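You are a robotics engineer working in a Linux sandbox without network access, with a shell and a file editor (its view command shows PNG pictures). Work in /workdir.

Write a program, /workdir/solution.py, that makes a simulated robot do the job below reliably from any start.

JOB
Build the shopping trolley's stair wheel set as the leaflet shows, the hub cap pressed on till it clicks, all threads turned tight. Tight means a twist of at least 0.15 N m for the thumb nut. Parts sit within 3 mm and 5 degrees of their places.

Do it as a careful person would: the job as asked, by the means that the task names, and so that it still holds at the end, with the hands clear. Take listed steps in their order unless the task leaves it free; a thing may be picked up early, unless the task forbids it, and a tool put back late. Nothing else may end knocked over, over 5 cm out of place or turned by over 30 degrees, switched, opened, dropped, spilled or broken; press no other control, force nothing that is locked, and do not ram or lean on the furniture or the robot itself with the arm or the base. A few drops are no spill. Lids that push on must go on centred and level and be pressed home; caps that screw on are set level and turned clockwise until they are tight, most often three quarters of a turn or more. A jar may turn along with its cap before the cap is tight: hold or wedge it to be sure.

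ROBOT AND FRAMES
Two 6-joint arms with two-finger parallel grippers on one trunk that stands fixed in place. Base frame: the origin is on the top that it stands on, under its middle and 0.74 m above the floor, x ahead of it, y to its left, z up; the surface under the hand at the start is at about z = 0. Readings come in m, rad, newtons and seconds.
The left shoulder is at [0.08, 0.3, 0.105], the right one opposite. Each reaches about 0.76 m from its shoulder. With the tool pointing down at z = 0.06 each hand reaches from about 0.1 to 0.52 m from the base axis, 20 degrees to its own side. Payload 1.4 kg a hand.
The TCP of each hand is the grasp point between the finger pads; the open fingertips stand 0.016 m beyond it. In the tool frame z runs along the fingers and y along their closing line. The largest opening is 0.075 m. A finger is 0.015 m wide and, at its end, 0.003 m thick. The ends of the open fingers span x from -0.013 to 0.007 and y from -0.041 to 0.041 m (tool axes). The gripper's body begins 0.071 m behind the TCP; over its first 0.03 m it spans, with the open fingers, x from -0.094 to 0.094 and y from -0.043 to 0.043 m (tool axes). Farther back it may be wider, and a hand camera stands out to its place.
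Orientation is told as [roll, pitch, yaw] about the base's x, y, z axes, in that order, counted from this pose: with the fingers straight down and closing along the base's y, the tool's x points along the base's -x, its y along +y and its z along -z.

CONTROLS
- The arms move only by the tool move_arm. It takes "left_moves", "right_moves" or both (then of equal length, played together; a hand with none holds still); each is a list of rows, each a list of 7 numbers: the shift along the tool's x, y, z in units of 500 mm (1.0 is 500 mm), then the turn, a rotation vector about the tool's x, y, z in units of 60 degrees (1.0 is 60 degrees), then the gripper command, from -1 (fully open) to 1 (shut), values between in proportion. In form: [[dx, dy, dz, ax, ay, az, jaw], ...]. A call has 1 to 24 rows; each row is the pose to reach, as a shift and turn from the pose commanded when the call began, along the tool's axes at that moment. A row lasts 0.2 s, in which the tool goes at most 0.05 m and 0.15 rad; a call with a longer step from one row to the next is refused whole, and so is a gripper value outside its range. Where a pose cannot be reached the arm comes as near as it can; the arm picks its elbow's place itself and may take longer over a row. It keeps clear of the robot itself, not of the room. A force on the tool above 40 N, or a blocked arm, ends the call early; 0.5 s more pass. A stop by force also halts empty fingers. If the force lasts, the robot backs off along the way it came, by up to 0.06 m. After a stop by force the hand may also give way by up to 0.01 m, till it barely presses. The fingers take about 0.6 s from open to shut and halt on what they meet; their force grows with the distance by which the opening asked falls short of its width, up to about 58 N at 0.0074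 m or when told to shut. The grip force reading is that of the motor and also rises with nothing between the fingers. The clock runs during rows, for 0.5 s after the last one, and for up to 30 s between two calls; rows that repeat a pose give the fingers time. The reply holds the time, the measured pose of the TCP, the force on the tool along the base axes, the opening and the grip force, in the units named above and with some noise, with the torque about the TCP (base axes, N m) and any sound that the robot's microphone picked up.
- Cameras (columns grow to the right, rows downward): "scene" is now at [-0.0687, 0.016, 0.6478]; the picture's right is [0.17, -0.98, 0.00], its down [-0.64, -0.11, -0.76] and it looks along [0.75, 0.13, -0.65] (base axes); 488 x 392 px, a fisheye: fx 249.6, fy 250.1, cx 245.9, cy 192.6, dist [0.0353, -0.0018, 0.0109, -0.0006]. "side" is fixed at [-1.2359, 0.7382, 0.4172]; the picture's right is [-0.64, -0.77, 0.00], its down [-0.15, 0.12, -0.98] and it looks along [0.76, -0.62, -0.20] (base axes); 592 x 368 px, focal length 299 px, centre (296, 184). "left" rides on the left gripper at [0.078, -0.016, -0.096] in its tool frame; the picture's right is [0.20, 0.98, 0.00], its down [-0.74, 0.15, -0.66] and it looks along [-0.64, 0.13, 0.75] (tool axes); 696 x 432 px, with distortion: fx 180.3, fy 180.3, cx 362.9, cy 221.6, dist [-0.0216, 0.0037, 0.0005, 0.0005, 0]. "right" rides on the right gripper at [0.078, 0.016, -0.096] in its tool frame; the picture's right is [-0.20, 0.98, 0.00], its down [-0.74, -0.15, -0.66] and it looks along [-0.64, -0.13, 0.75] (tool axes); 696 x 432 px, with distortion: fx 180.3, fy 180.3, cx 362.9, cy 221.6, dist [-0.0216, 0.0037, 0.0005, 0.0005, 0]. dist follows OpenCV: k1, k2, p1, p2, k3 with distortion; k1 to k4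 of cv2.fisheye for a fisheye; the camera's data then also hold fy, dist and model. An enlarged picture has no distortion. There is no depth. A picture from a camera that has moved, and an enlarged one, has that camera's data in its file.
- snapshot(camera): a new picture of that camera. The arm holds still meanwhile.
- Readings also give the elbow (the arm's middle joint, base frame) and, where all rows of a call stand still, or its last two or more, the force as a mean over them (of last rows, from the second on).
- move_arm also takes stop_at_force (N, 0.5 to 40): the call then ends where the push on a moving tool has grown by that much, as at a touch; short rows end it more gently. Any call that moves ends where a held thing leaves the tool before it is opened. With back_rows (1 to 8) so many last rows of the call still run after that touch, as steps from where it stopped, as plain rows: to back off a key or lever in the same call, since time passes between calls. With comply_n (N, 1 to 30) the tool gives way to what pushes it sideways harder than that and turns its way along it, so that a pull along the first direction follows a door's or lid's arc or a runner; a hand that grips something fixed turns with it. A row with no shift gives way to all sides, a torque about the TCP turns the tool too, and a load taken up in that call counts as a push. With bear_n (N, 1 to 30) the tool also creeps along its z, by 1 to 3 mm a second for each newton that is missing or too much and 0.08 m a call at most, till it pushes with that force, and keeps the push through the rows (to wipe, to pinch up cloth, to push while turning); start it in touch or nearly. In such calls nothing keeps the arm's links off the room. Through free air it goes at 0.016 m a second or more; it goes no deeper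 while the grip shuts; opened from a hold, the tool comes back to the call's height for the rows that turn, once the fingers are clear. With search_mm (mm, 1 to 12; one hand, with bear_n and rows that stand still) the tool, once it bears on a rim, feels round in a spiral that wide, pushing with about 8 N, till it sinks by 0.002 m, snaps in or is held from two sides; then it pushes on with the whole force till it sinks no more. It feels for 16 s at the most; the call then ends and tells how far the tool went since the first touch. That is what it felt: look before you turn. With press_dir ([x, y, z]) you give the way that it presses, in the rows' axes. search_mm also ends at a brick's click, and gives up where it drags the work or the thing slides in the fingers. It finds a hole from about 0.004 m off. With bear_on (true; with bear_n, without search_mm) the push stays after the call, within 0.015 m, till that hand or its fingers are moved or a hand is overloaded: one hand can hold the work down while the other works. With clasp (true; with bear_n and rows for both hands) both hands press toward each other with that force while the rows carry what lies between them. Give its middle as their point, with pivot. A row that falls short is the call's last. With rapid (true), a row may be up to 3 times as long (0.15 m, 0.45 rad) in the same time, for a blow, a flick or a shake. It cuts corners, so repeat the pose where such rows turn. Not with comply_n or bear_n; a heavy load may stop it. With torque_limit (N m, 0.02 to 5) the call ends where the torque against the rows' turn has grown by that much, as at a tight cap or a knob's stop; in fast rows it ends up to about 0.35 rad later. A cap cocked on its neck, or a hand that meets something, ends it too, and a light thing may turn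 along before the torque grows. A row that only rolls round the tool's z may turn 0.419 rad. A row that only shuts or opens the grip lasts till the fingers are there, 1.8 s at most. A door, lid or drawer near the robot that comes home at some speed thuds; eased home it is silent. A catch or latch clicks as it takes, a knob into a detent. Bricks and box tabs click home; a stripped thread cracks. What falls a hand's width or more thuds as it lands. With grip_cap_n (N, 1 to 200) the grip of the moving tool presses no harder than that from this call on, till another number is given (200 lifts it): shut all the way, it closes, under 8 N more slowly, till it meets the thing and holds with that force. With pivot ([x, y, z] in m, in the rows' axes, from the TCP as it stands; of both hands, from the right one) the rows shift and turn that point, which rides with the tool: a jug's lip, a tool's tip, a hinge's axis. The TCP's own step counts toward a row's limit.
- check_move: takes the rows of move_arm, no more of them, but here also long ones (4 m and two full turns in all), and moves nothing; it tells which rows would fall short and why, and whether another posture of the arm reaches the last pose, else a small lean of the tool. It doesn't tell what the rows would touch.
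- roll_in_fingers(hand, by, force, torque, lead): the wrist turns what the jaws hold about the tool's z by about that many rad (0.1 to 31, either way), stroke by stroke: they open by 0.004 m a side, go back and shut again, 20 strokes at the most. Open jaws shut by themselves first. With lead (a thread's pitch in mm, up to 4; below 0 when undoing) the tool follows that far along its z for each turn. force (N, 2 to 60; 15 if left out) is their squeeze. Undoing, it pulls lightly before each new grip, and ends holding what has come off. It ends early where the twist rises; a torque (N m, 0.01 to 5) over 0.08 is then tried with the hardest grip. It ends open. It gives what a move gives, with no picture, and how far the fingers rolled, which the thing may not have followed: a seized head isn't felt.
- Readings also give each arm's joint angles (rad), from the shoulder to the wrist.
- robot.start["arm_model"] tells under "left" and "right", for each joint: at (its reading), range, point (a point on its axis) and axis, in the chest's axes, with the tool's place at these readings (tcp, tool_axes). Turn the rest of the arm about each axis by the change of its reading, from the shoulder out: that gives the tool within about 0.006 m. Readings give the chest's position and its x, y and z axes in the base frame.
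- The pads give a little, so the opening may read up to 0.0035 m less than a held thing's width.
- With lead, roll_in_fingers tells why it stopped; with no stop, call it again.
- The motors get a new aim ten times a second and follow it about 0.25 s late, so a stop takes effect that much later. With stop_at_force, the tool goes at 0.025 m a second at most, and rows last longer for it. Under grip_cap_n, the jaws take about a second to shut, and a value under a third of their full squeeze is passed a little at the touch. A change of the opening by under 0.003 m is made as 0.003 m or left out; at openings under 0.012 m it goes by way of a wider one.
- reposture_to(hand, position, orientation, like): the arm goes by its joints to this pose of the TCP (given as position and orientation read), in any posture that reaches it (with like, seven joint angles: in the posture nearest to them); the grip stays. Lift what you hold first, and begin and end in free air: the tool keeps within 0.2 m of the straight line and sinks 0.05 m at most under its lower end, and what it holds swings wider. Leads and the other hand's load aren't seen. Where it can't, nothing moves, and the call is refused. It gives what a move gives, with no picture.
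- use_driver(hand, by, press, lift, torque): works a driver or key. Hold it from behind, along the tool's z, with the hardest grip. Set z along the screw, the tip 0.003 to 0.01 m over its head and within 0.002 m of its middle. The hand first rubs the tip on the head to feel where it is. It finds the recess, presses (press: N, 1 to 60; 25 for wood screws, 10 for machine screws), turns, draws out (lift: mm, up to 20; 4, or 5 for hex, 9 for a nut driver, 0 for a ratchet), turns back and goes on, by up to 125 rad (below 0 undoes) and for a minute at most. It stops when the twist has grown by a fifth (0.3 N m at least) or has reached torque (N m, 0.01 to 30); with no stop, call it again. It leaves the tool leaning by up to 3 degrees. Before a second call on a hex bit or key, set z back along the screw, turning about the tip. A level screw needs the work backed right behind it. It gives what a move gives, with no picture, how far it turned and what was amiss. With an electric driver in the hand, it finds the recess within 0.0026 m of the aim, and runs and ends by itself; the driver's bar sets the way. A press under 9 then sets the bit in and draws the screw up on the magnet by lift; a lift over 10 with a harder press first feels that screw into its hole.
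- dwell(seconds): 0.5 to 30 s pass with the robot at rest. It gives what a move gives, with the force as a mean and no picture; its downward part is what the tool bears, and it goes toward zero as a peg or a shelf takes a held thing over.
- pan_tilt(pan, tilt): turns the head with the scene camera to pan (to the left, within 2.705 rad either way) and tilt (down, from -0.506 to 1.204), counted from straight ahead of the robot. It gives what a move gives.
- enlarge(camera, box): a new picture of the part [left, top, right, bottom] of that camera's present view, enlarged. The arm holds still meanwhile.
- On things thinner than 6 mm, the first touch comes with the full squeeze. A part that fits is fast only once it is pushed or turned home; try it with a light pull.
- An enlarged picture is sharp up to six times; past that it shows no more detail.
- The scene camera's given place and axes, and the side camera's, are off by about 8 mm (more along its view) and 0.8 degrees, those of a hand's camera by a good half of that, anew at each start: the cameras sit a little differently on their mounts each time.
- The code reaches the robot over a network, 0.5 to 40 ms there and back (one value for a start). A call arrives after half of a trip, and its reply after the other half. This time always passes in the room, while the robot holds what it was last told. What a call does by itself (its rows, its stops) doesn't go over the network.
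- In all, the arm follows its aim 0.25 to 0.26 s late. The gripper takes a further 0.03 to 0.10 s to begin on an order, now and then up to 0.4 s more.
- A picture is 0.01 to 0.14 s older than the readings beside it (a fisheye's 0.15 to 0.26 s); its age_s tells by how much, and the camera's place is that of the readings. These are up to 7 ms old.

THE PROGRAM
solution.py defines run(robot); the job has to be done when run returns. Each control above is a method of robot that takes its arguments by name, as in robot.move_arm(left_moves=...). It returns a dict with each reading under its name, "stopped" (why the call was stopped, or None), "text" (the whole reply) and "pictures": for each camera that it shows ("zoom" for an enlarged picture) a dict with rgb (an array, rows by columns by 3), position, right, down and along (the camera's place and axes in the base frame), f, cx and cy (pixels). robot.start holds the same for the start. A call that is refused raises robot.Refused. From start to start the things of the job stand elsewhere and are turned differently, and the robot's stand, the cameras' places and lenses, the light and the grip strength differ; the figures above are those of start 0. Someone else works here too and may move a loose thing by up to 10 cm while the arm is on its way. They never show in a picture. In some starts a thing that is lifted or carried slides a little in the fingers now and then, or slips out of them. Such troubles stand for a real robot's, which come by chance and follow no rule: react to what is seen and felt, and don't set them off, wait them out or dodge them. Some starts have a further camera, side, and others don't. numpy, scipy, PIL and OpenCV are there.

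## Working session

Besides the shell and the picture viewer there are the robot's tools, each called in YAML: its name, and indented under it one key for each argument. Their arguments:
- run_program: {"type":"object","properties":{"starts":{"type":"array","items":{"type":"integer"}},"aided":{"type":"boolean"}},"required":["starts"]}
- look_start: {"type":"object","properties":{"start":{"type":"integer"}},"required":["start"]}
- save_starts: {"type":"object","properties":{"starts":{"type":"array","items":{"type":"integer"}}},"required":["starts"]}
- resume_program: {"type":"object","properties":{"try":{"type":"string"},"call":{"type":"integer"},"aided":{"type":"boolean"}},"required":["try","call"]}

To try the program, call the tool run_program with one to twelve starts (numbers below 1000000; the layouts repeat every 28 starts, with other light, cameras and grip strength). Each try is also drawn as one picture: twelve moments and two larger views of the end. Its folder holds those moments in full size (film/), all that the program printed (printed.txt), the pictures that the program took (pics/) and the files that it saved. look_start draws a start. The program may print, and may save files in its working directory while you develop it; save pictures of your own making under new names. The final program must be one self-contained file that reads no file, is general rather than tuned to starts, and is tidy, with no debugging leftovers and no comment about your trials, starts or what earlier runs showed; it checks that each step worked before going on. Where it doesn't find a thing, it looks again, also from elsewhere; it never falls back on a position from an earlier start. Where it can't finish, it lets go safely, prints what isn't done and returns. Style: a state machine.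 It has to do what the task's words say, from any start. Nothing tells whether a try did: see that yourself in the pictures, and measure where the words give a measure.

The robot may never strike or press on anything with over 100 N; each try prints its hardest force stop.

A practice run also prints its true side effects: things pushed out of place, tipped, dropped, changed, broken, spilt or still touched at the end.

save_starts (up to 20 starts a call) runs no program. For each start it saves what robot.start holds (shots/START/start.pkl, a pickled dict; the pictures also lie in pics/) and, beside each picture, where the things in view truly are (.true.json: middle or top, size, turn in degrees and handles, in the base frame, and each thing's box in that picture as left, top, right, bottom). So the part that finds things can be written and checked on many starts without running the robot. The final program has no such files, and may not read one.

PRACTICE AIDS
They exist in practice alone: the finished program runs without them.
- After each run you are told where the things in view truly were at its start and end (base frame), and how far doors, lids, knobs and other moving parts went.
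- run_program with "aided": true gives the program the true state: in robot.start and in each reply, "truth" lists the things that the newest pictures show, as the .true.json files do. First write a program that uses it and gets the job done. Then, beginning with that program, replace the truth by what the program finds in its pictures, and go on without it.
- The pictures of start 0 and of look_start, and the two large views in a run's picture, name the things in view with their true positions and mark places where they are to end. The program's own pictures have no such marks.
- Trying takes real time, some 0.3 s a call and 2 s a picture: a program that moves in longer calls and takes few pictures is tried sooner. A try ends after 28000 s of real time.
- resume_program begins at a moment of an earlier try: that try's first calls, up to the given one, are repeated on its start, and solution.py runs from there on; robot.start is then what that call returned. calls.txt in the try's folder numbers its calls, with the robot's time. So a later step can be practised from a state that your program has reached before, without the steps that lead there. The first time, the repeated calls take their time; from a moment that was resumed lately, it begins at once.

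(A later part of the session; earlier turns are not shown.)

```bash
cd /workdir; cat src/10_head.py src/20_shapes.py src/25_things.py
```

```text
"""Builds the shopping trolley's stair wheel set.

Order of the leaflet: spacer tube, three bushes, three wheels, outer plate, three thumb nuts and
the hub cap, all onto the axle plate, which stays where it lies.

The head camera finds the parts. A hand's camera then calibrates its arm on them and measures, by
fitting edge models, both the part in the fingers and the place that it goes to.

Lengths are in mm and angles in rad. A frame is a 4 x 4 matrix.
"""
from collections import namedtuple
from dataclasses import dataclass, field
from itertools import product

import cv2
import numpy as np
from numpy.linalg import inv, norm
from scipy.ndimage import gaussian_filter1d, maximum_filter
from scipy.optimize import least_squares
from scipy.spatial import KDTree
from scipy.spatial.transform import Rotation

DEG = np.pi / 180
THIRD = 2 * np.pi / 3


class Trouble(Exception):
    """A step did not work out."""


# ---------------------------------------------------------------------------------------------
# Frames
# ---------------------------------------------------------------------------------------------

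def frame(shift=(0, 0, 0), spin=(0, 0, 0)):
    """The frame, or stack of frames, with this shift and this rotation vector."""
    shift, spin = np.broadcast_arrays(np.array(shift, float), np.array(spin, float))
    result = np.tile(np.eye(4), shift.shape[:-1] + (1, 1))
    result[..., :3, :3] = Rotation.from_rotvec(spin.copy()).as_matrix()
    result[..., :3, 3] = shift
    return result


def offset(step):
    """The frame of six numbers: shift and rotation vector."""
    step = np.asarray(step, float)
    return frame(step[..., :3], step[..., 3:])


def offset_of(pose):
    return np.r_[pose[:3, 3], Rotation.from_matrix(pose[:3, :3]).as_rotvec()]


def carry(pose, points):
    """Points, given in a frame, in that frame's parent."""
    return np.asarray(points, float) @ pose[:3, :3].T + pose[:3, 3]


def raised(pose, height):
    return frame((0, 0, height)) @ pose


def between(start, end, share):
    """The frame that lies this share of the straight way from start to end."""
    return start @ offset(share * offset_of(inv(start) @ end))


def heading(vector):
    return np.arctan2(vector[1], vector[0])


def wrapped(angle, period=2 * np.pi):
    return (angle + period / 2) % period - period / 2


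def tilt_of(pose):
    return np.arccos(np.clip(pose[2, 2], -1, 1))


def level(pose, height=0.0):
    """The pose set upright at this height."""
    return frame((pose[0, 3], pose[1, 3], height), (0, 0, heading(pose[:, 0])))


def apart(one, other):
    """The distance of two frames, seen from above."""
    return norm(one[:2, 3] - other[:2, 3])


FINGERS_DOWN = frame(spin=(0, np.pi, 0))


def tool_pose(place, yaw, lean=0.0):
    """The tool pointing down, its camera looking toward yaw, its fingers leaning that way."""
    return frame(place, (0, 0, yaw)) @ frame(spin=(0, -lean, 0)) @ FINGERS_DOWN


# ---------------------------------------------------------------------------------------------
# Shapes. Each tells its edges as seen from an eye, and which points lie inside it.
# A body is a list of (shape, frame).
# ---------------------------------------------------------------------------------------------

def ring(radius, height, count=None):
    """Points and tangents of a level circle."""
    count = count or int(np.clip(3 * radius, 16, 64))
    angle = (np.arange(count) + 0.3) * 2 * np.pi / count
    cos, sin, zero = np.cos(angle), np.sin(angle), 0 * angle
    return np.c_[radius * cos, radius * sin, zero + height], np.c_[-sin, cos, zero]


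def line(start, end, count, margin=0.08):
    """Points and tangents of a straight edge."""
    start, way = np.array(start, float), np.subtract(end, start)
    share = np.linspace(margin, 1 - margin, count)[:, None]
    return start + share * way, np.tile(way / norm(way), (count, 1))


def joined(pieces):
    return tuple(np.concatenate(column) for column in zip(*pieces))


class Lathe:
    """A round shape: its profile and its sharp rings as (radius, height), its wall as
    (radius, from, to)."""

    def __init__(self, profile, bore=0.0, rings=(), wall=None):
        self.radii, self.heights = np.array(profile, float).T
        self.bore, self.rings, self.wall = bore, rings, wall
        self.radius, self.height = self.radii.max(), self.heights[-1]

    def edges(self, eye):
        pieces = [np.empty((2, 0, 3))] + [ring(*one) for one in self.rings]
        if self.wall and norm(eye[:2]) > 3 * self.wall[0]:
            radius, low, high = self.wall
            for side in (-1, 1):
                angle = heading(eye) + side * np.arccos(radius / norm(eye[:2]))
                x, y = radius * np.cos(angle), radius * np.sin(angle)
                pieces.append(line((x, y, low), (x, y, high), int(4 + (high - low) / 4)))
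        return joined(pieces)

    def blank(self):
        """The same shape without edges: it only hides."""
        return Lathe(np.c_[self.radii, self.heights], self.bore)

    def holds(self, points, margin):
        radius, height = np.hypot(points[..., 0], points[..., 1]), points[..., 2]
        return ((height > self.heights[0] - margin) & (height < self.height + margin)
                & (radius < np.interp(height, self.heights, self.radii) + margin)
                & (radius > (self.bore - margin if self.bore else -1)))


class Star:
    """The three-armed plate."""
    arm, tip, waist, height = 60.0, 13.85, 26.05, 7.0
    radius = arm + tip

    def __init__(self, hole=None):
        self.hole = hole
        corner = self.waist * np.array([np.cos(THIRD / 2), np.sin(THIRD / 2), 0])
        to_corner = corner - (self.arm, 0, 0)
        self.slant = heading(to_corner) - np.arccos(self.tip / norm(to_corner))
        angle = np.linspace(0.05, 1, 10) * self.slant
        outward = np.c_[np.cos(angle), np.sin(angle), 0 * angle]
        arc = (self.arm, 0, 0) + self.tip * outward
        half = joined([(arc, np.cross((0, 0, 1), outward)), line(arc[-1], corner, 20, 0.05)])
        whole = joined([half, (half[0] * (1, -1, 1), half[1] * (-1, 1, 1))])
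        self.outline = joined([[carry(frame(spin=(0, 0, k * THIRD)), column) for column in whole]
                               for k in range(3)])

    def edges(self, eye):
        points, tangents = self.outline
        faces_eye = (np.cross(tangents, (0, 0, 1)) * (eye - points)).sum(1) > 0
        pieces = [(points + np.outer(np.where(faces_eye, 1.0, 6.0), (0, 0, 1)), tangents)]
        if self.hole:
            points, tangents = ring(self.hole, self.height - 0.3)
            pieces += [(carry(axle, points), tangents) for axle in AXLES]
        return joined(pieces)

    def holds(self, points, margin):
        radius = np.hypot(points[..., 0], points[..., 1])
        angle = np.abs(wrapped(np.arctan2(points[..., 1], points[..., 0]), THIRD))
        x, y = radius * np.cos(angle) - self.arm, radius * np.sin(angle)
        from_axle = np.hypot(x, y)
        out = np.where(np.arctan2(y, x) < self.slant, from_axle,
                       x * np.cos(self.slant) + y * np.sin(self.slant))
        inside = (out < self.tip + margin) & (np.abs(points[..., 2] - 3.5) < 2.9 + margin)
        return inside & (from_axle > self.hole - margin) if self.hole else inside


class Fingers:
    """The two fingers at one opening, in the tool's frame."""
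    tip = 15.0
    front = 7.0
    back_z, back_x = (-60, -26.6, -12.6, 3.4, 14.3), (-62, -41.2, -29.6, -16.0, -3.6)
    outer_z, outer_y = (-60, -39.6, -12.2, 15.0), (27.5, 19.0, 7.66, 2.83)
    radius, height = 100.0, 0.0

    def __init__(self, opening):
        self.half = opening / 2

    def pad(self, z):
        return self.half - 0.19 + 0.042 * (self.tip - z)

    def edges(self, eye):
        pieces = []
        for side in (-1, 1):
            outer = [(self.front, side * (self.half + y), z)
                     for y, z in zip(self.outer_y[1:], self.outer_z[1:])]
            back = [(x, side * self.pad(z), z) for x, z in zip(self.back_x[1:], self.back_z[1:])]
            pieces += [line(a, b, 14) for a, b in zip(outer, outer[1:])]
            pieces += [line(a, b, 8, 0.12) for a, b in zip(back, back[1:])]
            pieces.append(line((self.front, side * (self.half + 0.8), self.tip),
                               (self.front, side * (self.half + 2.1), self.tip), 4))
        return joined(pieces)

    def holds(self, points, margin):
        x, y, z = points[..., 0], np.abs(points[..., 1]), points[..., 2]
        fingers = ((z < self.tip + margin) & (x < self.front + margin)
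                   & (x > np.interp(z, self.back_z, self.back_x) - margin)
                   & (y > self.pad(z) - margin)
                   & (y < self.half + np.interp(z, self.outer_z, self.outer_y) + margin))
        return fingers | ((z < -52) & (x < 12) & (x > -75) & (y < 65))

    def hull(self):
        """Points on the fingers and on the underside of the gripper's body."""
        fingers = [(x, side * (self.half + y), z)
                   for z in (15, 8, 0, -10, -20, -32, -45, -60) for side in (-1, 1)
                   for x in np.linspace(np.interp(z, self.back_z, self.back_x), self.front, 5)
                   for y in (0, np.interp(z, self.outer_z, self.outer_y))]
        return np.array(fingers + list(product(np.linspace(-94, 94, 18), np.linspace(-43, 43, 9),
                                               [-71])))


HOME = np.eye(4)
AXLES = [frame((Star.arm * np.cos(k * THIRD), Star.arm * np.sin(k * THIRD), 0)) for k in range(3)]

PIN = Lathe([(4, 7), (4, 62), (2.9, 64)], rings=[(2.9, 64), (4.05, 55.7)], wall=(3.95, 9, 62))
SPIGOT = Lathe([(7.9, 7), (7.9, 18.6)], 4.6, [(7.9, 18.2), (4.6, 18.5)])
BOSS = Lathe([(13, 7), (13, 18.4)], 4.5, [(13.05, 17.9), (4.55, 18.1)])
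SPACER = Lathe([(12, 0), (12, 42)], 8.5, [(12.06, 0.3), (11.96, 41.7), (8.53, 41.15)],
               (12.03, 1, 41))
BUSH = Lathe([(7, 0), (7, 42)], 4.5, [(6.98, 0.35), (6.61, 41.8), (4.5, 41.1)], (6.96, 1, 41))
WHEEL = Lathe([(13, 0), (13, 10.6), (34, 10.7), (38, 17), (38, 23), (34, 28.9), (13, 29), (13, 40)],
              7.5, [(30.7, 29.3), (26.8, 29.3), (13, 39.6), (7.5, 39.2)], (13, 31, 39))
NUT = Lathe([(10.9, 0), (10.9, 3), (13, 4), (13, 14.5), (11, 17)], rings=[(10.9, 0.5), (11, 17)])
CAP = Lathe([(17, 0), (17, 13.1), (14.2, 16.5)], rings=[(17, 0.2), (17, 13.1), (14.2, 16.5)],
            wall=(17, 1, 12))
PEG = Lathe([(27, 0), (27, 11.5), (7, 11.6), (7, 24)])     # with its share of the peg board


def placed(body, pose):
    return [(shape, pose @ place) for shape, place in body]


def inside(body, points, margin):
    """Which of the points lie in the body, grown by the margin."""
    result = np.zeros(points.shape[:-1], bool)
    for shape, place in body:
        local = carry(inv(place), points)
        near = (local ** 2).sum(-1) < (np.hypot(shape.radius, shape.height) + 2 * abs(margin)) ** 2
        result[near] |= shape.holds(local[near], margin)
    return result


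def in_sight(points, eye, body, hiders):
    """Which points of a body are hidden neither by itself nor by the hiders."""
    distance = norm(eye - points, axis=1, keepdims=True)
    steps = np.minimum(np.r_[np.arange(1, 12, 1.0), np.arange(12, 200, 2.5)], distance)
    rays = points[:, None] + ((eye - points) / distance)[:, None] * steps[..., None]
    return ~(inside(body, rays, -0.4) | inside(hiders, rays, 0.8)).any(1)


def visible_edges(body, eye, hiders=()):
    """Points and tangents of those edges of a body that the eye sees."""
    pieces = []
    for shape, place in body:
        points, tangents = shape.edges(carry(inv(place), eye))
        pieces.append((carry(place, points), tangents @ place[:3, :3].T))
    points, tangents = joined(pieces)
    seen = in_sight(points, eye, body, hiders)
    return points[seen], tangents[seen]


# ---------------------------------------------------------------------------------------------
# The parts of the kit
# ---------------------------------------------------------------------------------------------

# Colours against the table's, as logarithms: lightness, red to green and blue to green; then how
# far each may differ.
BARE = (-0.2, 0.0, 0.0), (0.5, 0.06, 0.06)
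BLACK = (-1.08, 0.15, -0.1), (0.35, 0.14, 0.14)
DARK = (-0.75, 0.13, -0.08), (0.7, 0.07, 0.08)
GREY = (0.12, 0.12, -0.07), (0.4, 0.06, 0.06)
WHITE = (0.2, 0.15, -0.11), (0.5, 0.08, 0.08)
RED = (-0.79, 0.89, -0.02), (0.5, 0.25, 0.25)
BRASS = (-0.66, 0.49, -0.97), (0.5, 0.22, 0.3)


@dataclass(eq=False)
class Kind:
    """A sort of part. Its own frame lies in the middle of its foot."""
    name: str
    colour: tuple
    body: list
    seats: list         # where such parts belong, in the axle plate's frame
    entry: float = 0.0  # the height at which the foot meets what it is put on
    width: float = 0.0  # where the fingers take it
    tips: float = 0.0   # the height of the fingertips above its foot then
    stand: float = 0.0  # the height of its foot as the kit is laid out
    round: bool = True

    @property
    def height(self):
        return max(place[2, 3] + shape.height for shape, place in self.body)

    @property
    def radius(self):
        return self.body[0][0].radius


def on_pins(height):
    return [raised(axle, height) for axle in AXLES]


AXLE_PLATE = Kind("axle plate", BLACK,
                  [(Star(), HOME), (SPIGOT, HOME)] + [(PIN, axle) for axle in AXLES], [HOME],
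                  width=16, tips=9, round=False)
SPACER_TUBE = Kind("spacer tube", WHITE, [(SPACER, HOME)], [raised(HOME, 7)], 19, 24, 24, stand=12)
BRASS_BUSH = Kind("brass bush", BRASS, [(BUSH, HOME)], on_pins(7), 64, 14, 26, stand=12)
TROLLEY_WHEEL = Kind("wheel", DARK, [(WHEEL, HOME)], on_pins(7), 49, 26, 31.5)
OUTER_PLATE = Kind("outer plate", RED, [(Star(4.4), HOME), (BOSS, HOME)], [raised(HOME, 49)], 64,
                   26, 9, round=False)
THUMB_NUT = Kind("thumb nut", BLACK, [(NUT, HOME)], on_pins(56), 64, 26, 5.5)
HUB_CAP = Kind("hub cap", GREY, [(CAP, HOME)], [raised(HOME, 56)], 68, 34, 5)
LEAFLET = [AXLE_PLATE, SPACER_TUBE, BRASS_BUSH, TROLLEY_WHEEL, OUTER_PLATE, THUMB_NUT, HUB_CAP]


@dataclass(eq=False)
class Thing:
    """A part at its last known pose. The axle plate carries the parts that were put on it."""
    kind: Kind
    pose: np.ndarray
    carried: list = field(default_factory=list)
    turned: float = 0.0     # how far a nut has been turned on its pin
    caught: bool = False
    tight: bool = False

    @property
    def body(self):
        return self.kind.body + [piece for part in self.carried for piece in part.placed]

    @property
    def firm_body(self):
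        """The body for fine measuring. Wheels have play and nuts run down, so once the outer plate
        is on, only the plates count."""
        if not any(part.kind is OUTER_PLATE for part in self.carried):
            return self.body
        return self.kind.body + [(shape if part.kind is OUTER_PLATE else shape.blank(), place)
                                 for part in self.carried for shape, place in part.placed]

    @property
    def placed(self):
        return placed(self.body, self.pose)


def overlap(one, other):
    """Whether two things stand too near each other to be both real."""
    small, large = sorted((one.kind.radius, other.kind.radius))
    return apart(one.pose, other.pose) < max(25, large + small / 2)


def extent(body):
    """Points that enclose a body."""
    return np.concatenate([carry(place, ring(shape.radius, height, 12)[0])
                           if isinstance(shape, Lathe) else carry(place, shape.outline[0])
                           for shape, place in body for height in (0, shape.height)])
```

```bash
cd /workdir; cat src/30_vision.py src/35_search.py
```

```text
# ---------------------------------------------------------------------------------------------
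# Pictures, and fitting a body's edges to them
# ---------------------------------------------------------------------------------------------

def camera_frame(data):
    """The frame that a picture's data give for its camera."""
    axes = np.array([data["right"], data["down"], data["along"]], float).T
    return frame(1000 * np.array(data["position"]), Rotation.from_matrix(axes).as_rotvec())


class Picture:
    """An enlarged picture, with the best known frame of its camera."""

    def __init__(self, data, camera):
        self.rgb = cv2.GaussianBlur(np.asarray(data["rgb"], np.float32), (0, 0), 0.6)
        self.focal, self.centre = data["f"], np.array([data["cx"], data["cy"]]) - 0.5
        self.size = np.array(self.rgb.shape[1::-1])
        self.camera = camera

    @property
    def eye(self):
        return self.camera[:3, 3]

    def project(self, points):
        local = carry(inv(self.camera), points)
        return local[..., :2] / np.maximum(local[..., 2:], 1e-3) * self.focal + self.centre

    def shows(self, pixels, border=4):
        return ((pixels > border) & (pixels < self.size - 1 - border)).all(-1)

    def scale(self, point):
        """Pixels per mm at a point."""
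        return self.focal / max(carry(inv(self.camera), point)[2], 30.0)

    def normals(self, points, tangents):
        along = self.project(points + 0.05 * tangents) - self.project(points)
        return along[:, ::-1] * (1, -1) / (norm(along, axis=1, keepdims=True) + 1e-9)

    def edge_field(self, blur):
        """Per pixel a complex number: its size tells how clear an edge is there, its angle is
        twice that of the edge's normal."""
        shade = np.log(cv2.GaussianBlur(self.rgb, (0, 0), max(0.5, blur / 3)) + 25)
        slope = (cv2.Sobel(shade, -1, 1, 0) + 1j * cv2.Sobel(shade, -1, 0, 1)) / 8
        field = (slope ** 2).sum(2) / ((np.abs(slope) ** 2).sum(2) + (0.03 / max(1, blur / 2)) ** 2)
        return sum(unit * cv2.GaussianBlur(np.ascontiguousarray(part), (0, 0), blur / 2)
                   for unit, part in ((1, field.real), (1j, field.imag)))

    def nearest_edges(self, pixels, normals, reach):
        """How far along each normal the likeliest edge lies, and a weight for its clearness."""
        steps = np.arange(-reach - 3, reach + 3.01, 0.5)
        across = pixels[:, None] + normals[:, None] * steps[:, None]
        profile = 0
        for aside in (-2, -1, 0, 1, 2):
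            spots = (across + aside * (normals[:, ::-1] * (1, -1))[:, None]).astype(np.float32)
            profile = profile + cv2.remap(self.rgb, spots[..., 0], spots[..., 1], cv2.INTER_LINEAR,
                                          borderMode=cv2.BORDER_REPLICATE) / 5
        slope = 2 * norm(gaussian_filter1d(profile, 1.5, axis=1, order=1), axis=2)
        clear = slope / (profile.mean(2) + 25)
        peak = (slope >= maximum_filter(slope, (1, 3))) & (np.abs(steps) <= reach)
        score = peak * np.minimum(clear, 0.2) * np.exp(-0.5 * (steps / (0.6 * reach)) ** 2)
        rows, best = np.arange(len(pixels)), np.clip(score.argmax(1), 1, len(steps) - 2)
        before, at, after = (slope[rows, best + k] for k in (-1, 0, 1))
        shift = 0.25 * (before - after) / np.minimum(before - 2 * at + after, -1e-6)
        weight = np.clip((clear[rows, best] - 0.012) / 0.03, 0, 1) * (score[rows, best] > 0)
        return steps[best] + np.clip(shift, -0.5, 0.5), weight


Fit = namedtuple("Fit", "pose match count doubt")
Fit.__doc__ = """A body's pose, the share and the number of its edge points that were found in
the pictures, and the covariance of the pose about the pivot."""


def six_of(xy, z, tilt, yaw):
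    """Six numbers for a fit, from mm and degrees."""
    return np.array([xy, xy, z, tilt * DEG, tilt * DEG, yaw * DEG])


def coarse_offsets(picture, edges, pivot, reach, keep):
    """The offsets about the pivot, within reach, that best lay the edges on the picture's."""
    points, tangents = edges
    thin = max(1, len(points) // 150)
    points, tangents = points[::thin], tangents[::thin]
    local = carry(inv(pivot), points)
    scale = picture.scale(points.mean(0))
    travel = np.asarray(reach) * np.r_[1, 1, 1, [norm(local, axis=1).mean()] * 3]
    moving = travel > 0
    step = max(0.6, 1.5 / scale, (np.prod(2 * travel[moving]) / 9000) ** (1 / moving.sum()))
    counts = 2 * np.ceil(travel / step).astype(int) + 1
    grid = np.stack(np.meshgrid(*[np.linspace(-r, r, n) for r, n in zip(reach, counts)],
                                indexing="ij"), -1).reshape(-1, 6)
    moves = pivot @ offset(grid)
    pixels = picture.project(local @ moves[:, :3, :3].transpose(0, 2, 1) + moves[:, None, :3, 3])
    shown = picture.shows(pixels)
    column, row = np.rint(pixels * shown[..., None]).astype(int).transpose(2, 0, 1)
    wanted = (picture.normals(points, tangents) @ (1, -1j)) ** 2
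    score = ((picture.edge_field(step * scale)[row, column] * wanted).real * shown).mean(1)
    peaks = np.flatnonzero(score >= maximum_filter(score.reshape(counts), 5).ravel())
    return grid[peaks[np.argsort(-score[peaks])[:keep]]]


def refine(pictures, edges, pivot, start, spread, reaches=(1.8, 1.2, 0.8, 0.5, 0.4)):
    """Gauss-Newton on the distances of model edges from picture edges. The offset about the pivot
    is drawn toward zero with these standard deviations."""
    step, prior = np.array(start, float), np.diag(1 / np.square(spread))
    for reach_mm in reaches:
        moved = pivot @ offset(step) @ inv(pivot)
        rows = []
        for picture, (points, tangents) in zip(pictures, edges):
            points, tangents = carry(moved, points), tangents @ moved[:3, :3].T
            shown = picture.shows(picture.project(points))
            if not shown.any():
                continue
            points, tangents = points[shown], tangents[shown]
            pixels, normals = picture.project(points), picture.normals(points, tangents)
            scale = picture.scale(points.mean(0))
            reach = max(2.0, reach_mm * scale, 2.2 * reach_mm)
            gap, weight = picture.nearest_edges(pixels, normals, reach)
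            push = np.stack([((picture.project(points + 0.01 * axis) - pixels) * normals).sum(1)
                             for axis in pivot[:3, :3].T], 1) / 0.01
            lever = carry(inv(pivot), points) - step[:3]
            each = np.ones(len(gap))
            rows.append((np.c_[push, np.cross(lever, push)], gap, weight,
                         each * max(0.5, reach / 3.5), each * np.hypot(1, 0.25 * scale),
                         each * max(1.0, 0.2 * scale)))
        if not rows:
            return step, 0.0, 0, inv(prior)
        slope, gap, weight, soft, noise, near = joined(rows)
        change = np.zeros(6)
        for _ in range(6):
            trust = weight / (1 + ((gap - slope @ change) / soft) ** 2) / noise ** 2
            firmness = slope.T @ (slope * trust[:, None]) + prior
            change = np.linalg.solve(firmness, slope.T @ (trust * gap) - prior @ step)
        step += change
    found = (np.abs(gap - slope @ change) < near) & (weight > 0.3)
    return step, found.mean(), found.sum(), inv(firmness)


def fit(pictures, body, guess, spread, reach=None, pivot=None, hiders=()):
    """Fits a body to pictures. Spread (how sure the guess is) and reach (how far to search) are
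    six numbers each: shifts and turns about the pivot, which is the guess unless given."""
    pivot = guess if pivot is None else pivot

    def pose_at(step):
        return pivot @ offset(step) @ inv(pivot) @ guess

    def edges_at(step):
        back = guess @ inv(pose_at(step))
        points, tangents = visible_edges(placed(body, pose_at(step)), pictures[0].eye, hiders)
        return carry(back, points), tangents @ back[:3, :3].T

    starts = [np.zeros(6)]
    edges = edges_at(starts[0])
    if len(edges[0]) < 10:
        return Fit(guess, 0.0, 0, np.diag(np.square(spread)))
    if reach is not None:
        starts += list(coarse_offsets(pictures[0], edges, pivot, reach, 3))
    trials = [refine(pictures, [edges] * len(pictures), pivot, start, spread) for start in starts]
    trials.append(refine(pictures, [edges] * len(pictures), pivot, starts[0], spread,
                         (4, 3, 2, 1.2, 0.8, 0.5, 0.4)))
    step = max(trials, key=lambda trial: trial[2])[0]
    step, match, count, doubt = refine(pictures, [edges_at(step)] * len(pictures), pivot, step,
                                       spread)
    return Fit(pose_at(step), match, count, doubt)


def recognise(picture, thing, slack):
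    """Fits a thing to the picture of a camera whose own place is unsure by slack mm. Gives None
    if the thing is not found."""
    for nearer in (0, 0.6 * slack, -0.6 * slack):
        pose, pivot = frame(-nearer * picture.camera[:3, 2]) @ thing.pose, picture.camera.copy()
        for _ in range(2):
            pivot[:3, 3] = extent(placed(thing.body, pose)).mean(0)
            rough = fit([picture], thing.body, pose, six_of(slack, slack / 2, 4, 5),
                        six_of(slack, slack / 4, 0, 5), pivot, picture.fingers)
            found = fit([picture], thing.body, rough.pose, six_of(5, 5, 3, 3), hiders=picture.fingers)
            if found.match > 0.62:
                return found
            pose = found.pose
    return None


# ---------------------------------------------------------------------------------------------
# Finding parts anywhere on the table: by colour and size first, then by their edges
# ---------------------------------------------------------------------------------------------

CELL = 3.0


def cells(xs, ys):
    return np.stack(np.meshgrid(xs, ys, [0.0], indexing="ij"), -1)[:, :, 0]


TABLE = cells(np.arange(0, 640, CELL), np.arange(-750, 750, CELL))


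def plan_view(picture, height):
    """The picture's shades laid on a level plane over the table, and which cells it shows."""
    pixels = picture.project(TABLE + (0, 0, height)).astype(np.float32)
    shade = np.log(cv2.GaussianBlur(picture.rgb, (0, 0), 1.0) + 6)
    return cv2.remap(shade, pixels, None, cv2.INTER_LINEAR), picture.shows(pixels)


def likeness(shade, colour):
    """How much shades, counted from the table's, are like a colour: from 0 to 1."""
    red, green, blue = np.moveaxis(shade, -1, 0)
    tint = np.stack([(red + green + blue) / 3, red - green, blue - green], -1)
    return np.exp(-0.5 * np.square((tint - colour[0]) / colour[1]).sum(-1))


def stencils(kind, yaw):
    """Two filters that take the mean: over the part, and over a band around it."""
    count = int(kind.radius / CELL) + 7
    span = np.arange(-count, count + 1) * CELL
    points = carry(frame((0, 0, 3.5), (0, 0, -yaw)), cells(span, span))
    within, near, far = (norm(points[..., :2], axis=2) < kind.radius + more if kind.round
                         else kind.body[0][0].holds(points, more) for more in (-1, 7, 16))
    return within / within.sum(), (far & ~near) / (far & ~near).sum()


def hunches(picture, kind, table):
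    """Poses at which the picture shows a patch of this kind's colour and size with bare table
    round it, each with a mark from 0 to 1."""
    shade, shown = plan_view(picture, kind.stand + 0.6 * kind.body[0][0].height)
    alike, bare = (likeness(shade - table, colour) * shown for colour in (kind.colour, BARE))
    yaws = [0.0] if kind.round else np.arange(10) * THIRD / 10
    answers = np.array([cv2.filter2D(alike, -1, np.subtract(*stencils(kind, yaw))) for yaw in yaws])
    ground = cv2.filter2D(bare, -1, stencils(kind, 0)[1]) if not kind.stand else 1.0
    marks = answers.max(0) * np.minimum(4 * ground, 1)
    peaks = map(tuple, np.argwhere((marks >= maximum_filter(marks, 9)) & (marks > 0.15)))
    return [(frame(TABLE[cell] + (0, 0, kind.stand), (0, 0, yaws[answers[(..., *cell)].argmax()])),
             marks[cell]) for cell in sorted(peaks, key=lambda cell: -marks[cell])[:12]]


def along_sight(pose, eye, height):
    """The upright pose at this height that lies on the same line of sight."""
    ray = pose[:3, 3] - eye
    return level(frame(ray * (height - pose[2, 3]) / ray[2]) @ pose, height)


def detect(pictures, kinds):
    """The things of these kinds that pictures of one camera seem to show: the large kinds first,
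    and of each the likeliest first."""
    views = [plan_view(picture, 0) for picture in pictures]
    table = np.median(np.concatenate([shade[shown & (np.abs(TABLE[..., 0] - 270) < 200)]
                                      for shade, shown in views]), axis=0)
    leads = []
    for picture, kind in product(pictures, kinds):
        turn = 0 if kind.round else 9
        for pose, mark in hunches(picture, kind, table):
            if picture.shows(picture.project(carry(pose, (0, 0, kind.height / 2))), 20):
                found = fit([picture], kind.body, pose, six_of(15, 12, 1, turn + 0.01),
                            six_of(12, 0, 0, turn))
                if found.match > 0.5 and found.match + mark > 1.05:
                    leads.append((-kind.radius, -found.match - mark,
                                  Thing(kind, along_sight(found.pose, picture.eye, kind.stand))))
    return [lead[2] for lead in sorted(leads, key=lambda lead: lead[:2])]
```

```bash
cd /workdir; cat src/40_arm.py
```

```text
# ---------------------------------------------------------------------------------------------
# The robot
# ---------------------------------------------------------------------------------------------

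class Rig:
    """The robot, with its latest readings and its cameras."""

    def __init__(self, robot):
        self.robot, self.readings, self.clicked = robot, robot.start, False
        self.lenses = {name: dict(data, size=np.array(np.shape(data["rgb"])[1::-1]), rgb=None)
                       for name, data in robot.start["pictures"].items()}
        self.arms = [Arm(self, hand) for hand in ("left", "right")]

    def call(self, control, **arguments):
        try:
            reply = getattr(self.robot, control)(**arguments)
        except self.robot.Refused as refusal:
            raise Trouble(f"{control} was refused: {refusal}") from refusal
        if "left_position" in reply:
            self.readings = reply
        heard = reply["text"].partition("heard:")[2]
        self.clicked = self.clicked or "snap" in heard or "click" in heard
        if reply.get("stopped"):    # a stop sets both aims to where the hands are
            for arm in self.arms:
                arm.aim, arm.adrift = arm.read, False
        return reply

    def enlarge(self, camera, directions):
        """An enlarged picture that takes in these directions (camera axes), as far as it can."""
        lens = self.lenses[camera]
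        aside = norm(directions[:, :2], axis=1, keepdims=True) + 1e-9
        angle = np.minimum(np.arctan2(aside, directions[:, 2:]), 1.15)
        radius = angle if lens.get("model") == "fisheye" else np.tan(angle)
        radius = radius * (1 + lens["dist"][0] * radius ** 2 + lens["dist"][1] * radius ** 4)
        pixels = directions[:, :2] / aside * radius * lens["f"] + (lens["cx"], lens["cy"])
        low, high = np.clip([pixels.min(0), pixels.max(0)], 0, lens["size"])
        shape = lens["size"] if camera != "scene" else np.full(2, lens["size"].min())
        half = shape / 2 * np.clip(((high - low) / shape).max(), 1 / 6, 1)
        middle = np.clip((low + high) / 2, half, lens["size"] - half)
        box = [int(round(value)) for value in np.r_[middle - half, middle + half]]
        return self.call("enlarge", camera=camera, box=box)["pictures"]["zoom"]

    def scan(self):
        """Pictures of the head camera that cover the table between them."""
        pictures = []
        for pan, tilt in [(1.3, 0.78), (0.65, 0.78), (0, 0.78), (-0.65, 0.78), (-1.3, 0.78),
                          (-0.9, 1.13), (0, 1.13), (0.9, 1.13)]:
            self.call("pan_tilt", pan=pan, tilt=tilt)
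            data = self.enlarge("scene", np.array([(-0.34, 0, 1), (0.34, 0, 1)]))
            pictures.append(Picture(data, camera_frame(data)))
        return pictures


Sighting = namedtuple("Sighting", "joints read thing seen doubt")
Sighting.__doc__ = """A thing on the table as the hand's camera saw it, for the calibration."""


class Arm:
    """One arm. Poses are true ones, unless named 'read': as the motors tell them."""
    USED = [0, 1, 3, 4, 5, 6]
    STIFFNESS = np.array([80, 80, 80, 10, 10, 6.5])     # N m per rad
    OPEN = 75.0
    CRUISE = 128.0
    # The errors: six joint offsets, the base's tilt about x and y, the shoulder's sag with reach,
    # and an offset of the tool.
    ERROR_MEAN = np.r_[np.zeros(7), -0.9 * DEG, np.zeros(7)]
    ERROR_SPREAD = np.r_[np.array([2.5, 2, 3, 3, 3, 3, 0.4, 0.4, 0.3]) * DEG, 1, 1, 1,
                         np.full(3, 0.25 * DEG)]
    START_SPREAD = np.array([4, 8, 4])      # they nearly cancel at the place where the tool starts

    def __init__(self, rig, hand):
        self.rig, self.hand = rig, hand
        start = rig.readings
        model, chest = start["arm_model"][hand], np.eye(4)
        chest[:3, :3] = np.array(start["chest axes"]).T
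        chest[:3, 3] = 1000 * np.array(start["chest position"])
        self.zero = np.array(model["at"])[self.USED]
        self.limits = np.array(model["range"])[self.USED].T
        self.points = carry(chest, 1000 * np.array(model["point"])[self.USED])
        self.axes = np.array(model["axis"])[self.USED] @ chest[:3, :3].T
        self.axes /= norm(self.axes, axis=1, keepdims=True)
        self.tool_at_zero = chest @ frame(1000 * np.array(model["tcp"]), Rotation.from_matrix(
            np.array(model["tool_axes"]).T).as_rotvec())
        self.base = self.points[0, :2]
        self.read_mount = inv(self.read) @ camera_frame(start["pictures"][hand])
        self.mount = self.read_mount
        self.error, self.sightings = self.ERROR_MEAN, []
        self.mounted = self.calibrated = False
        self.aim, self.asked_opening = self.read, self.OPEN
        self.adrift = False     # whether the aim is only roughly known

    # -- readings

    def reading(self, name):
        return np.array(self.rig.readings[f"{self.hand}_{name}"], float)

    @property
    def read(self):
        spin = Rotation.from_euler("xyz", self.reading("orientation")).as_rotvec()
        return frame(1000 * self.reading("position"), spin) @ FINGERS_DOWN

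    @property
    def joints(self):
        return self.reading("joint angles")[self.USED]

    @property
    def opening(self):
        return 1000 * float(self.reading("gripper_width"))

    @property
    def tool(self):
        return self.correction(self.joints) @ self.read

    @property
    def push(self):
        """How hard the tool presses down. It grows by about 0.8 N for each mm that the aim sinks
        under a tool that is held up."""
        return self.reading("wrist_force")[2]

    @property
    def twist(self):
        """How hard the tool turns clockwise, friction included."""
        return self.reading("ft_torque")[2]

    # -- kinematics

    def chain(self, joints):
        """The tool's frame, and the frames of the links."""
        turns = frame(spin=self.axes * (joints - self.zero)[:, None])
        turns[:, :3, 3] = self.points - np.einsum("kij,kj->ki", turns[:, :3, :3], self.points)
        links = [HOME]
        for turn in turns:
            links.append(links[-1] @ turn)
        return links[-1] @ self.tool_at_zero, np.array(links[:-1])

    def correction(self, joints, error=None):
        """What turns the read pose into the true one, at these joint angles."""
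        error = self.error if error is None else error
        read = self.chain(joints)[0]
        bent = joints + error[:6]
        bent[1] += error[8] * (norm(read[:2, 3] - self.base) - 280) / 100
        foot = frame(self.points[0])
        return (foot @ frame(spin=(error[6], error[7], 0)) @ inv(foot) @ self.chain(bent)[0]
                @ offset(error[9:]) @ inv(read))

    def slopes(self, joints):
        """The tool's frame, and how it shifts and turns with each joint."""
        tool, links = self.chain(joints)
        axes = np.einsum("kij,kj->ki", links[:, :3, :3], self.axes)
        points = np.einsum("kij,kj->ki", links[:, :3, :3], self.points) + links[:, :3, 3]
        return tool, np.cross(axes, tool[:3, 3] - points), axes

    def solve(self, read, joints=None):
        """The joint angles that come nearest to a read pose, and by how many mm they miss it."""
        if joints is None:
            joints = np.array([heading(read[:2, 3] - self.base) * self.axes[0, 2],
                               0.3, 1.6, 1.2, np.pi / 2, 0])
        for _ in range(40):
            tool, shifts, turns = self.slopes(joints)
            miss = np.r_[read[:3, 3] - tool[:3, 3], 200 * offset_of(read @ inv(tool))[3:]]
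            if norm(miss) < 0.02:
                break
            slope = np.c_[shifts, 200 * turns].T
            change = np.linalg.solve(slope.T @ slope + 20 * np.eye(6), slope.T @ miss)
            change *= min(1, 0.5 / np.abs(change).max())
            joints = np.clip(joints + change, self.limits[0] + 0.03, self.limits[1] - 0.03)
        return joints, norm(miss)

    def read_for(self, pose):
        """The read pose at which the tool truly stands at this pose, with its joint angles and
        by how much they miss."""
        read, joints = pose, None
        for _ in range(3):
            joints, miss = self.solve(read, joints)
            read = inv(self.correction(joints)) @ pose
        return read, joints, miss

    def bearing_down(self, pose, force, moment=(0, 0, 0)):
        """The aim with which the soft joints, held at this pose, exert this force (N) and this
        moment (N m)."""
        read, joints, _ = self.read_for(pose)
        tool, shifts, turns = self.slopes(joints)
        bent = joints + (shifts @ force / 1000 + turns @ moment) / self.STIFFNESS
        return self.chain(bent)[0] @ inv(tool) @ read

    def reaches(self, pose):
        _, joints, miss = self.read_for(pose)
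        return miss < 0.5 and joints[2] > 0.45

    def accepts(self, poses):
        """Asks the robot whether the arm gets to these poses without meeting the robot itself."""
        rows = self.rows_for([self.read_for(pose)[0] for pose in poses])
        return "every row" in self.rig.call("check_move", **{f"{self.hand}_moves": rows})["text"]

    def bearing(self, pose):
        return heading(pose[:2, 3] - self.base)

    # -- moving

    def rows_for(self, reads):
        units = np.r_[[500] * 3, [np.pi / 3] * 3]
        jaw = float(np.clip(1 - 2 * self.asked_opening / self.OPEN, -1, 1))
        return [[*(offset_of(inv(self.aim) @ read) / units).round(7).tolist(), jaw]
                for read in reads]

    def play(self, reads, **options):
        """Runs through read poses, one a row."""
        for first in range(0, len(reads), 24):
            part = reads[first:first + 24]
            reply = self.rig.call("move_arm", **{f"{self.hand}_moves": self.rows_for(part)},
                                  **options)
            if reply["stopped"]:
                raise Trouble(reply["stopped"])
            if "out of reach" in reply["text"]:
                self.aim = raised(self.read, -self.push / 0.8 if self.push > 6 else 0)
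                self.adrift = True
                raise Trouble(f"the place is out of the {self.hand} arm's reach")
            self.aim = part[-1]

    @staticmethod
    def paced(way, pace):
        """Rows along a way of poses, at most pace mm apart, starting and ending gently."""
        steps = [offset_of(inv(a) @ b) for a, b in zip(way, way[1:])]
        marks = np.cumsum([0] + [max(norm(s[:3]) / pace, norm(s[3:]) / 0.11, 1e-6) for s in steps])
        count = int(np.ceil(1.25 * marks[-1]))
        share = np.arange(1, count + 1) / count
        share -= 0.25 * np.sin(2 * np.pi * share) / (2 * np.pi)
        places = np.interp(share * marks[-1], marks, np.arange(len(way)))
        legs = np.minimum(places.astype(int), len(way) - 2)
        return [between(way[leg], way[leg + 1], place - leg) for leg, place in zip(legs, places)]

    def move(self, pose, pace=20.0, **options):
        """Goes straight to a pose."""
        read = self.read_for(pose)[0]
        self.play(self.paced([self.aim, read], pace) + [read], **options)

    def aloft(self, pose):
        """The pose at cruising height above this one, leaning outward if the reach needs it."""
        high = raised(pose, max(0.0, self.CRUISE - pose[2, 3]))
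        outward = (pose[:2, 3] - self.base) / norm(pose[:2, 3] - self.base)
        for lean in np.arange(0, 50, 4) * DEG:
            leaning = high.copy()
            leaning[:3, :3] = (frame(spin=lean * np.cross((*outward, 0), (0, 0, 1))) @ high)[:3, :3]
            if self.reaches(leaning):
                return leaning
        return high

    def lookout(self, place):
        """A pose near the arm's base from which the hand's camera sees a place."""
        distance = norm(place[:2] - self.base)
        out = np.clip(distance - 30, 180, 320)
        lean = max(0.0, np.arctan2(distance - out + 80, 224) - 28 * DEG)
        return self.aloft(frame((*self.base, 0), (0, 0, heading(place[:2] - self.base)))
                          @ tool_pose((out, 0, self.CRUISE), 0, lean))

    def travel(self, goal):
        """Rises to cruising height, goes over by the joints and sinks to the goal."""
        first, last = (self.read_for(self.aloft(end))[1]
                       for end in (self.correction(self.joints) @ self.aim, goal))
        way = [self.aloft(self.correction(joints) @ self.chain(joints)[0])
               for joints in np.linspace(first, last, 2 + int(4 * np.abs(last - first).max()))]
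        reads = [self.read_for(pose)[0] for pose in way + [goal]]
        self.play(self.paced([self.aim] + reads, 30.0) + reads[-1:])
        if norm(self.tool[:3, 3] - goal[:3, 3]) > 15 and not self.adrift:
            raise Trouble(f"the {self.hand} hand did not get to its place")

    def nudge(self, pose, gain=1.0, sink=0.0):
        """Shifts the aim by what the tool still lacks to a pose, since soft joints trail it, and
        lowers it by sink."""
        read, wanted = self.read, inv(self.correction(self.joints)) @ pose
        aim = raised(self.aim @ offset(gain * offset_of(inv(read) @ wanted)), -sink)
        self.play(self.paced([self.aim, aim], 6.0) + [aim])

    def settle(self, pose, within=0.5, tries=6):
        """Nudges the tool in free air until it stands at a pose."""
        for _ in range(tries):
            lack = pose[:3, 3] - self.tool[:3, 3]
            turn = norm(offset_of(inv(self.tool) @ pose)[3:])
            if norm(lack[:2]) < within and abs(lack[2]) < 1.5 * within and turn < 0.5 * DEG:
                break
            self.nudge(pose, 0.9)

    def relieve(self):
        """Takes the push off the tool."""
        for _ in range(2):
            self.play(self.paced([self.aim, self.read], 8.0) + [self.read])

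    def press(self, pose, force):
        """Bears down with this force on what holds the tool at a pose."""
        aim = self.bearing_down(pose, (0, 0, -force))
        self.play(self.paced([self.aim, aim], 6.0) + [aim])

    def rise(self, height):
        self.move(raised(self.tool, height), 10.0)

    def park(self, inward=0.0):
        """Draws the hand back and up, swung by this angle toward the other arm. An aim that is
        adrift is set anew there."""
        bearing = -inward * np.sign(self.base[1])
        self.travel(frame((*self.base, 0), (0, 0, bearing)) @ tool_pose((320, 0, 340), 0, 65 * DEG))
        if self.adrift:
            aim, self.adrift = self.read, False
            self.rig.call("reposture_to", hand=self.hand, position=self.reading("position").tolist(),
                          orientation=self.reading("orientation").tolist(),
                          like=self.reading("joint angles").tolist())
            self.aim = aim

    def grips(self, kind):
        """Whether the opening is that for a part of this kind; the pads give a little."""
        return abs(self.opening - kind.width + 1) < 4

    def jaws(self, opening, **options):
        self.asked_opening = opening
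        self.play([self.aim], **options)

    # -- seeing

    def look(self, points, border=6.0):
        """An enlarged picture of these points and of the border round them."""
        local = carry(inv(self.tool @ self.mount), points)
        corners = border * np.array([(-1, -1, 0), (-1, 1, 0), (1, -1, 0), (1, 1, 0)])
        data = self.rig.enlarge(self.hand, (local[:, None] + corners).reshape(-1, 3))
        read = camera_frame(data) @ inv(self.read_mount)
        picture = Picture(data, self.correction(self.joints) @ read @ self.mount)
        picture.read, picture.tool = read, picture.camera @ inv(self.mount)
        picture.fingers = [(Fingers(self.opening), picture.tool)]
        return picture

    def calibrate_mount(self):
        """Finds where the camera truly sits, from the open fingers. Tells whether it did."""
        picture = self.look(carry(self.tool, [(7, y, z) for y in (-55, 55) for z in (15, -30)]), 10)
        picture.camera = self.read_mount
        found = fit([picture], [(Fingers(self.opening), HOME)], HOME,
                    [8, 8, 8, 0.3 * DEG, 0.3 * DEG, 0.3 * DEG], [12, 12, 16, 0, 0, 0],
                    pivot=self.read_mount)
        if found.match < 0.6:
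            return False
        self.mount = inv(found.pose) @ self.read_mount
        return True

    def calibrate_joints(self, leeway):
        """Fits the arm's errors so that all sightings of a thing show it at one place on the
        table, within about leeway mm of where it was thought to be."""
        play = np.diag(np.square(np.r_[0.35, 0.35, 0.3, np.array([0.15, 0.15, 0.1]) * DEG]))
        weights = [inv(np.linalg.cholesky(one.doubt + play)) for one in self.sightings]
        things = list({id(one.thing): one.thing for one in self.sightings}.values())
        groups = [[id(thing) for thing in things].index(id(one.thing)) for one in self.sightings]
        count = len(self.error)

        def poses(values):
            return [thing.pose @ frame((x, y, 0), (0, 0, yaw * DEG))
                    for thing, (x, y, yaw) in zip(things, values[count:].reshape(-1, 3))]

        def misses(values):
            error, places = self.ERROR_MEAN + values[:count] * self.ERROR_SPREAD, poses(values)
            at_start = self.correction(self.zero, error) @ self.tool_at_zero - self.tool_at_zero
            return np.concatenate([values[:count], values[count:] / leeway,
                                   at_start[:3, 3] / self.START_SPREAD] + [
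                weight @ offset_of(inv(places[group]) @ self.correction(one.joints, error)
                                   @ one.read @ self.mount @ one.seen)
                for one, weight, group in zip(self.sightings, weights, groups)])

        start = np.r_[(self.error - self.ERROR_MEAN) / self.ERROR_SPREAD, np.zeros(3 * len(things))]
        result = least_squares(misses, start, loss="soft_l1", f_scale=3, max_nfev=15)
        self.error = self.ERROR_MEAN + result.x[:count] * self.ERROR_SPREAD
        for thing, pose in zip(things, poses(result.x)):
            thing.pose = pose
        log("calibration", np.sqrt(np.mean(result.fun[len(start):] ** 2)), self.error[:9] / DEG)
```

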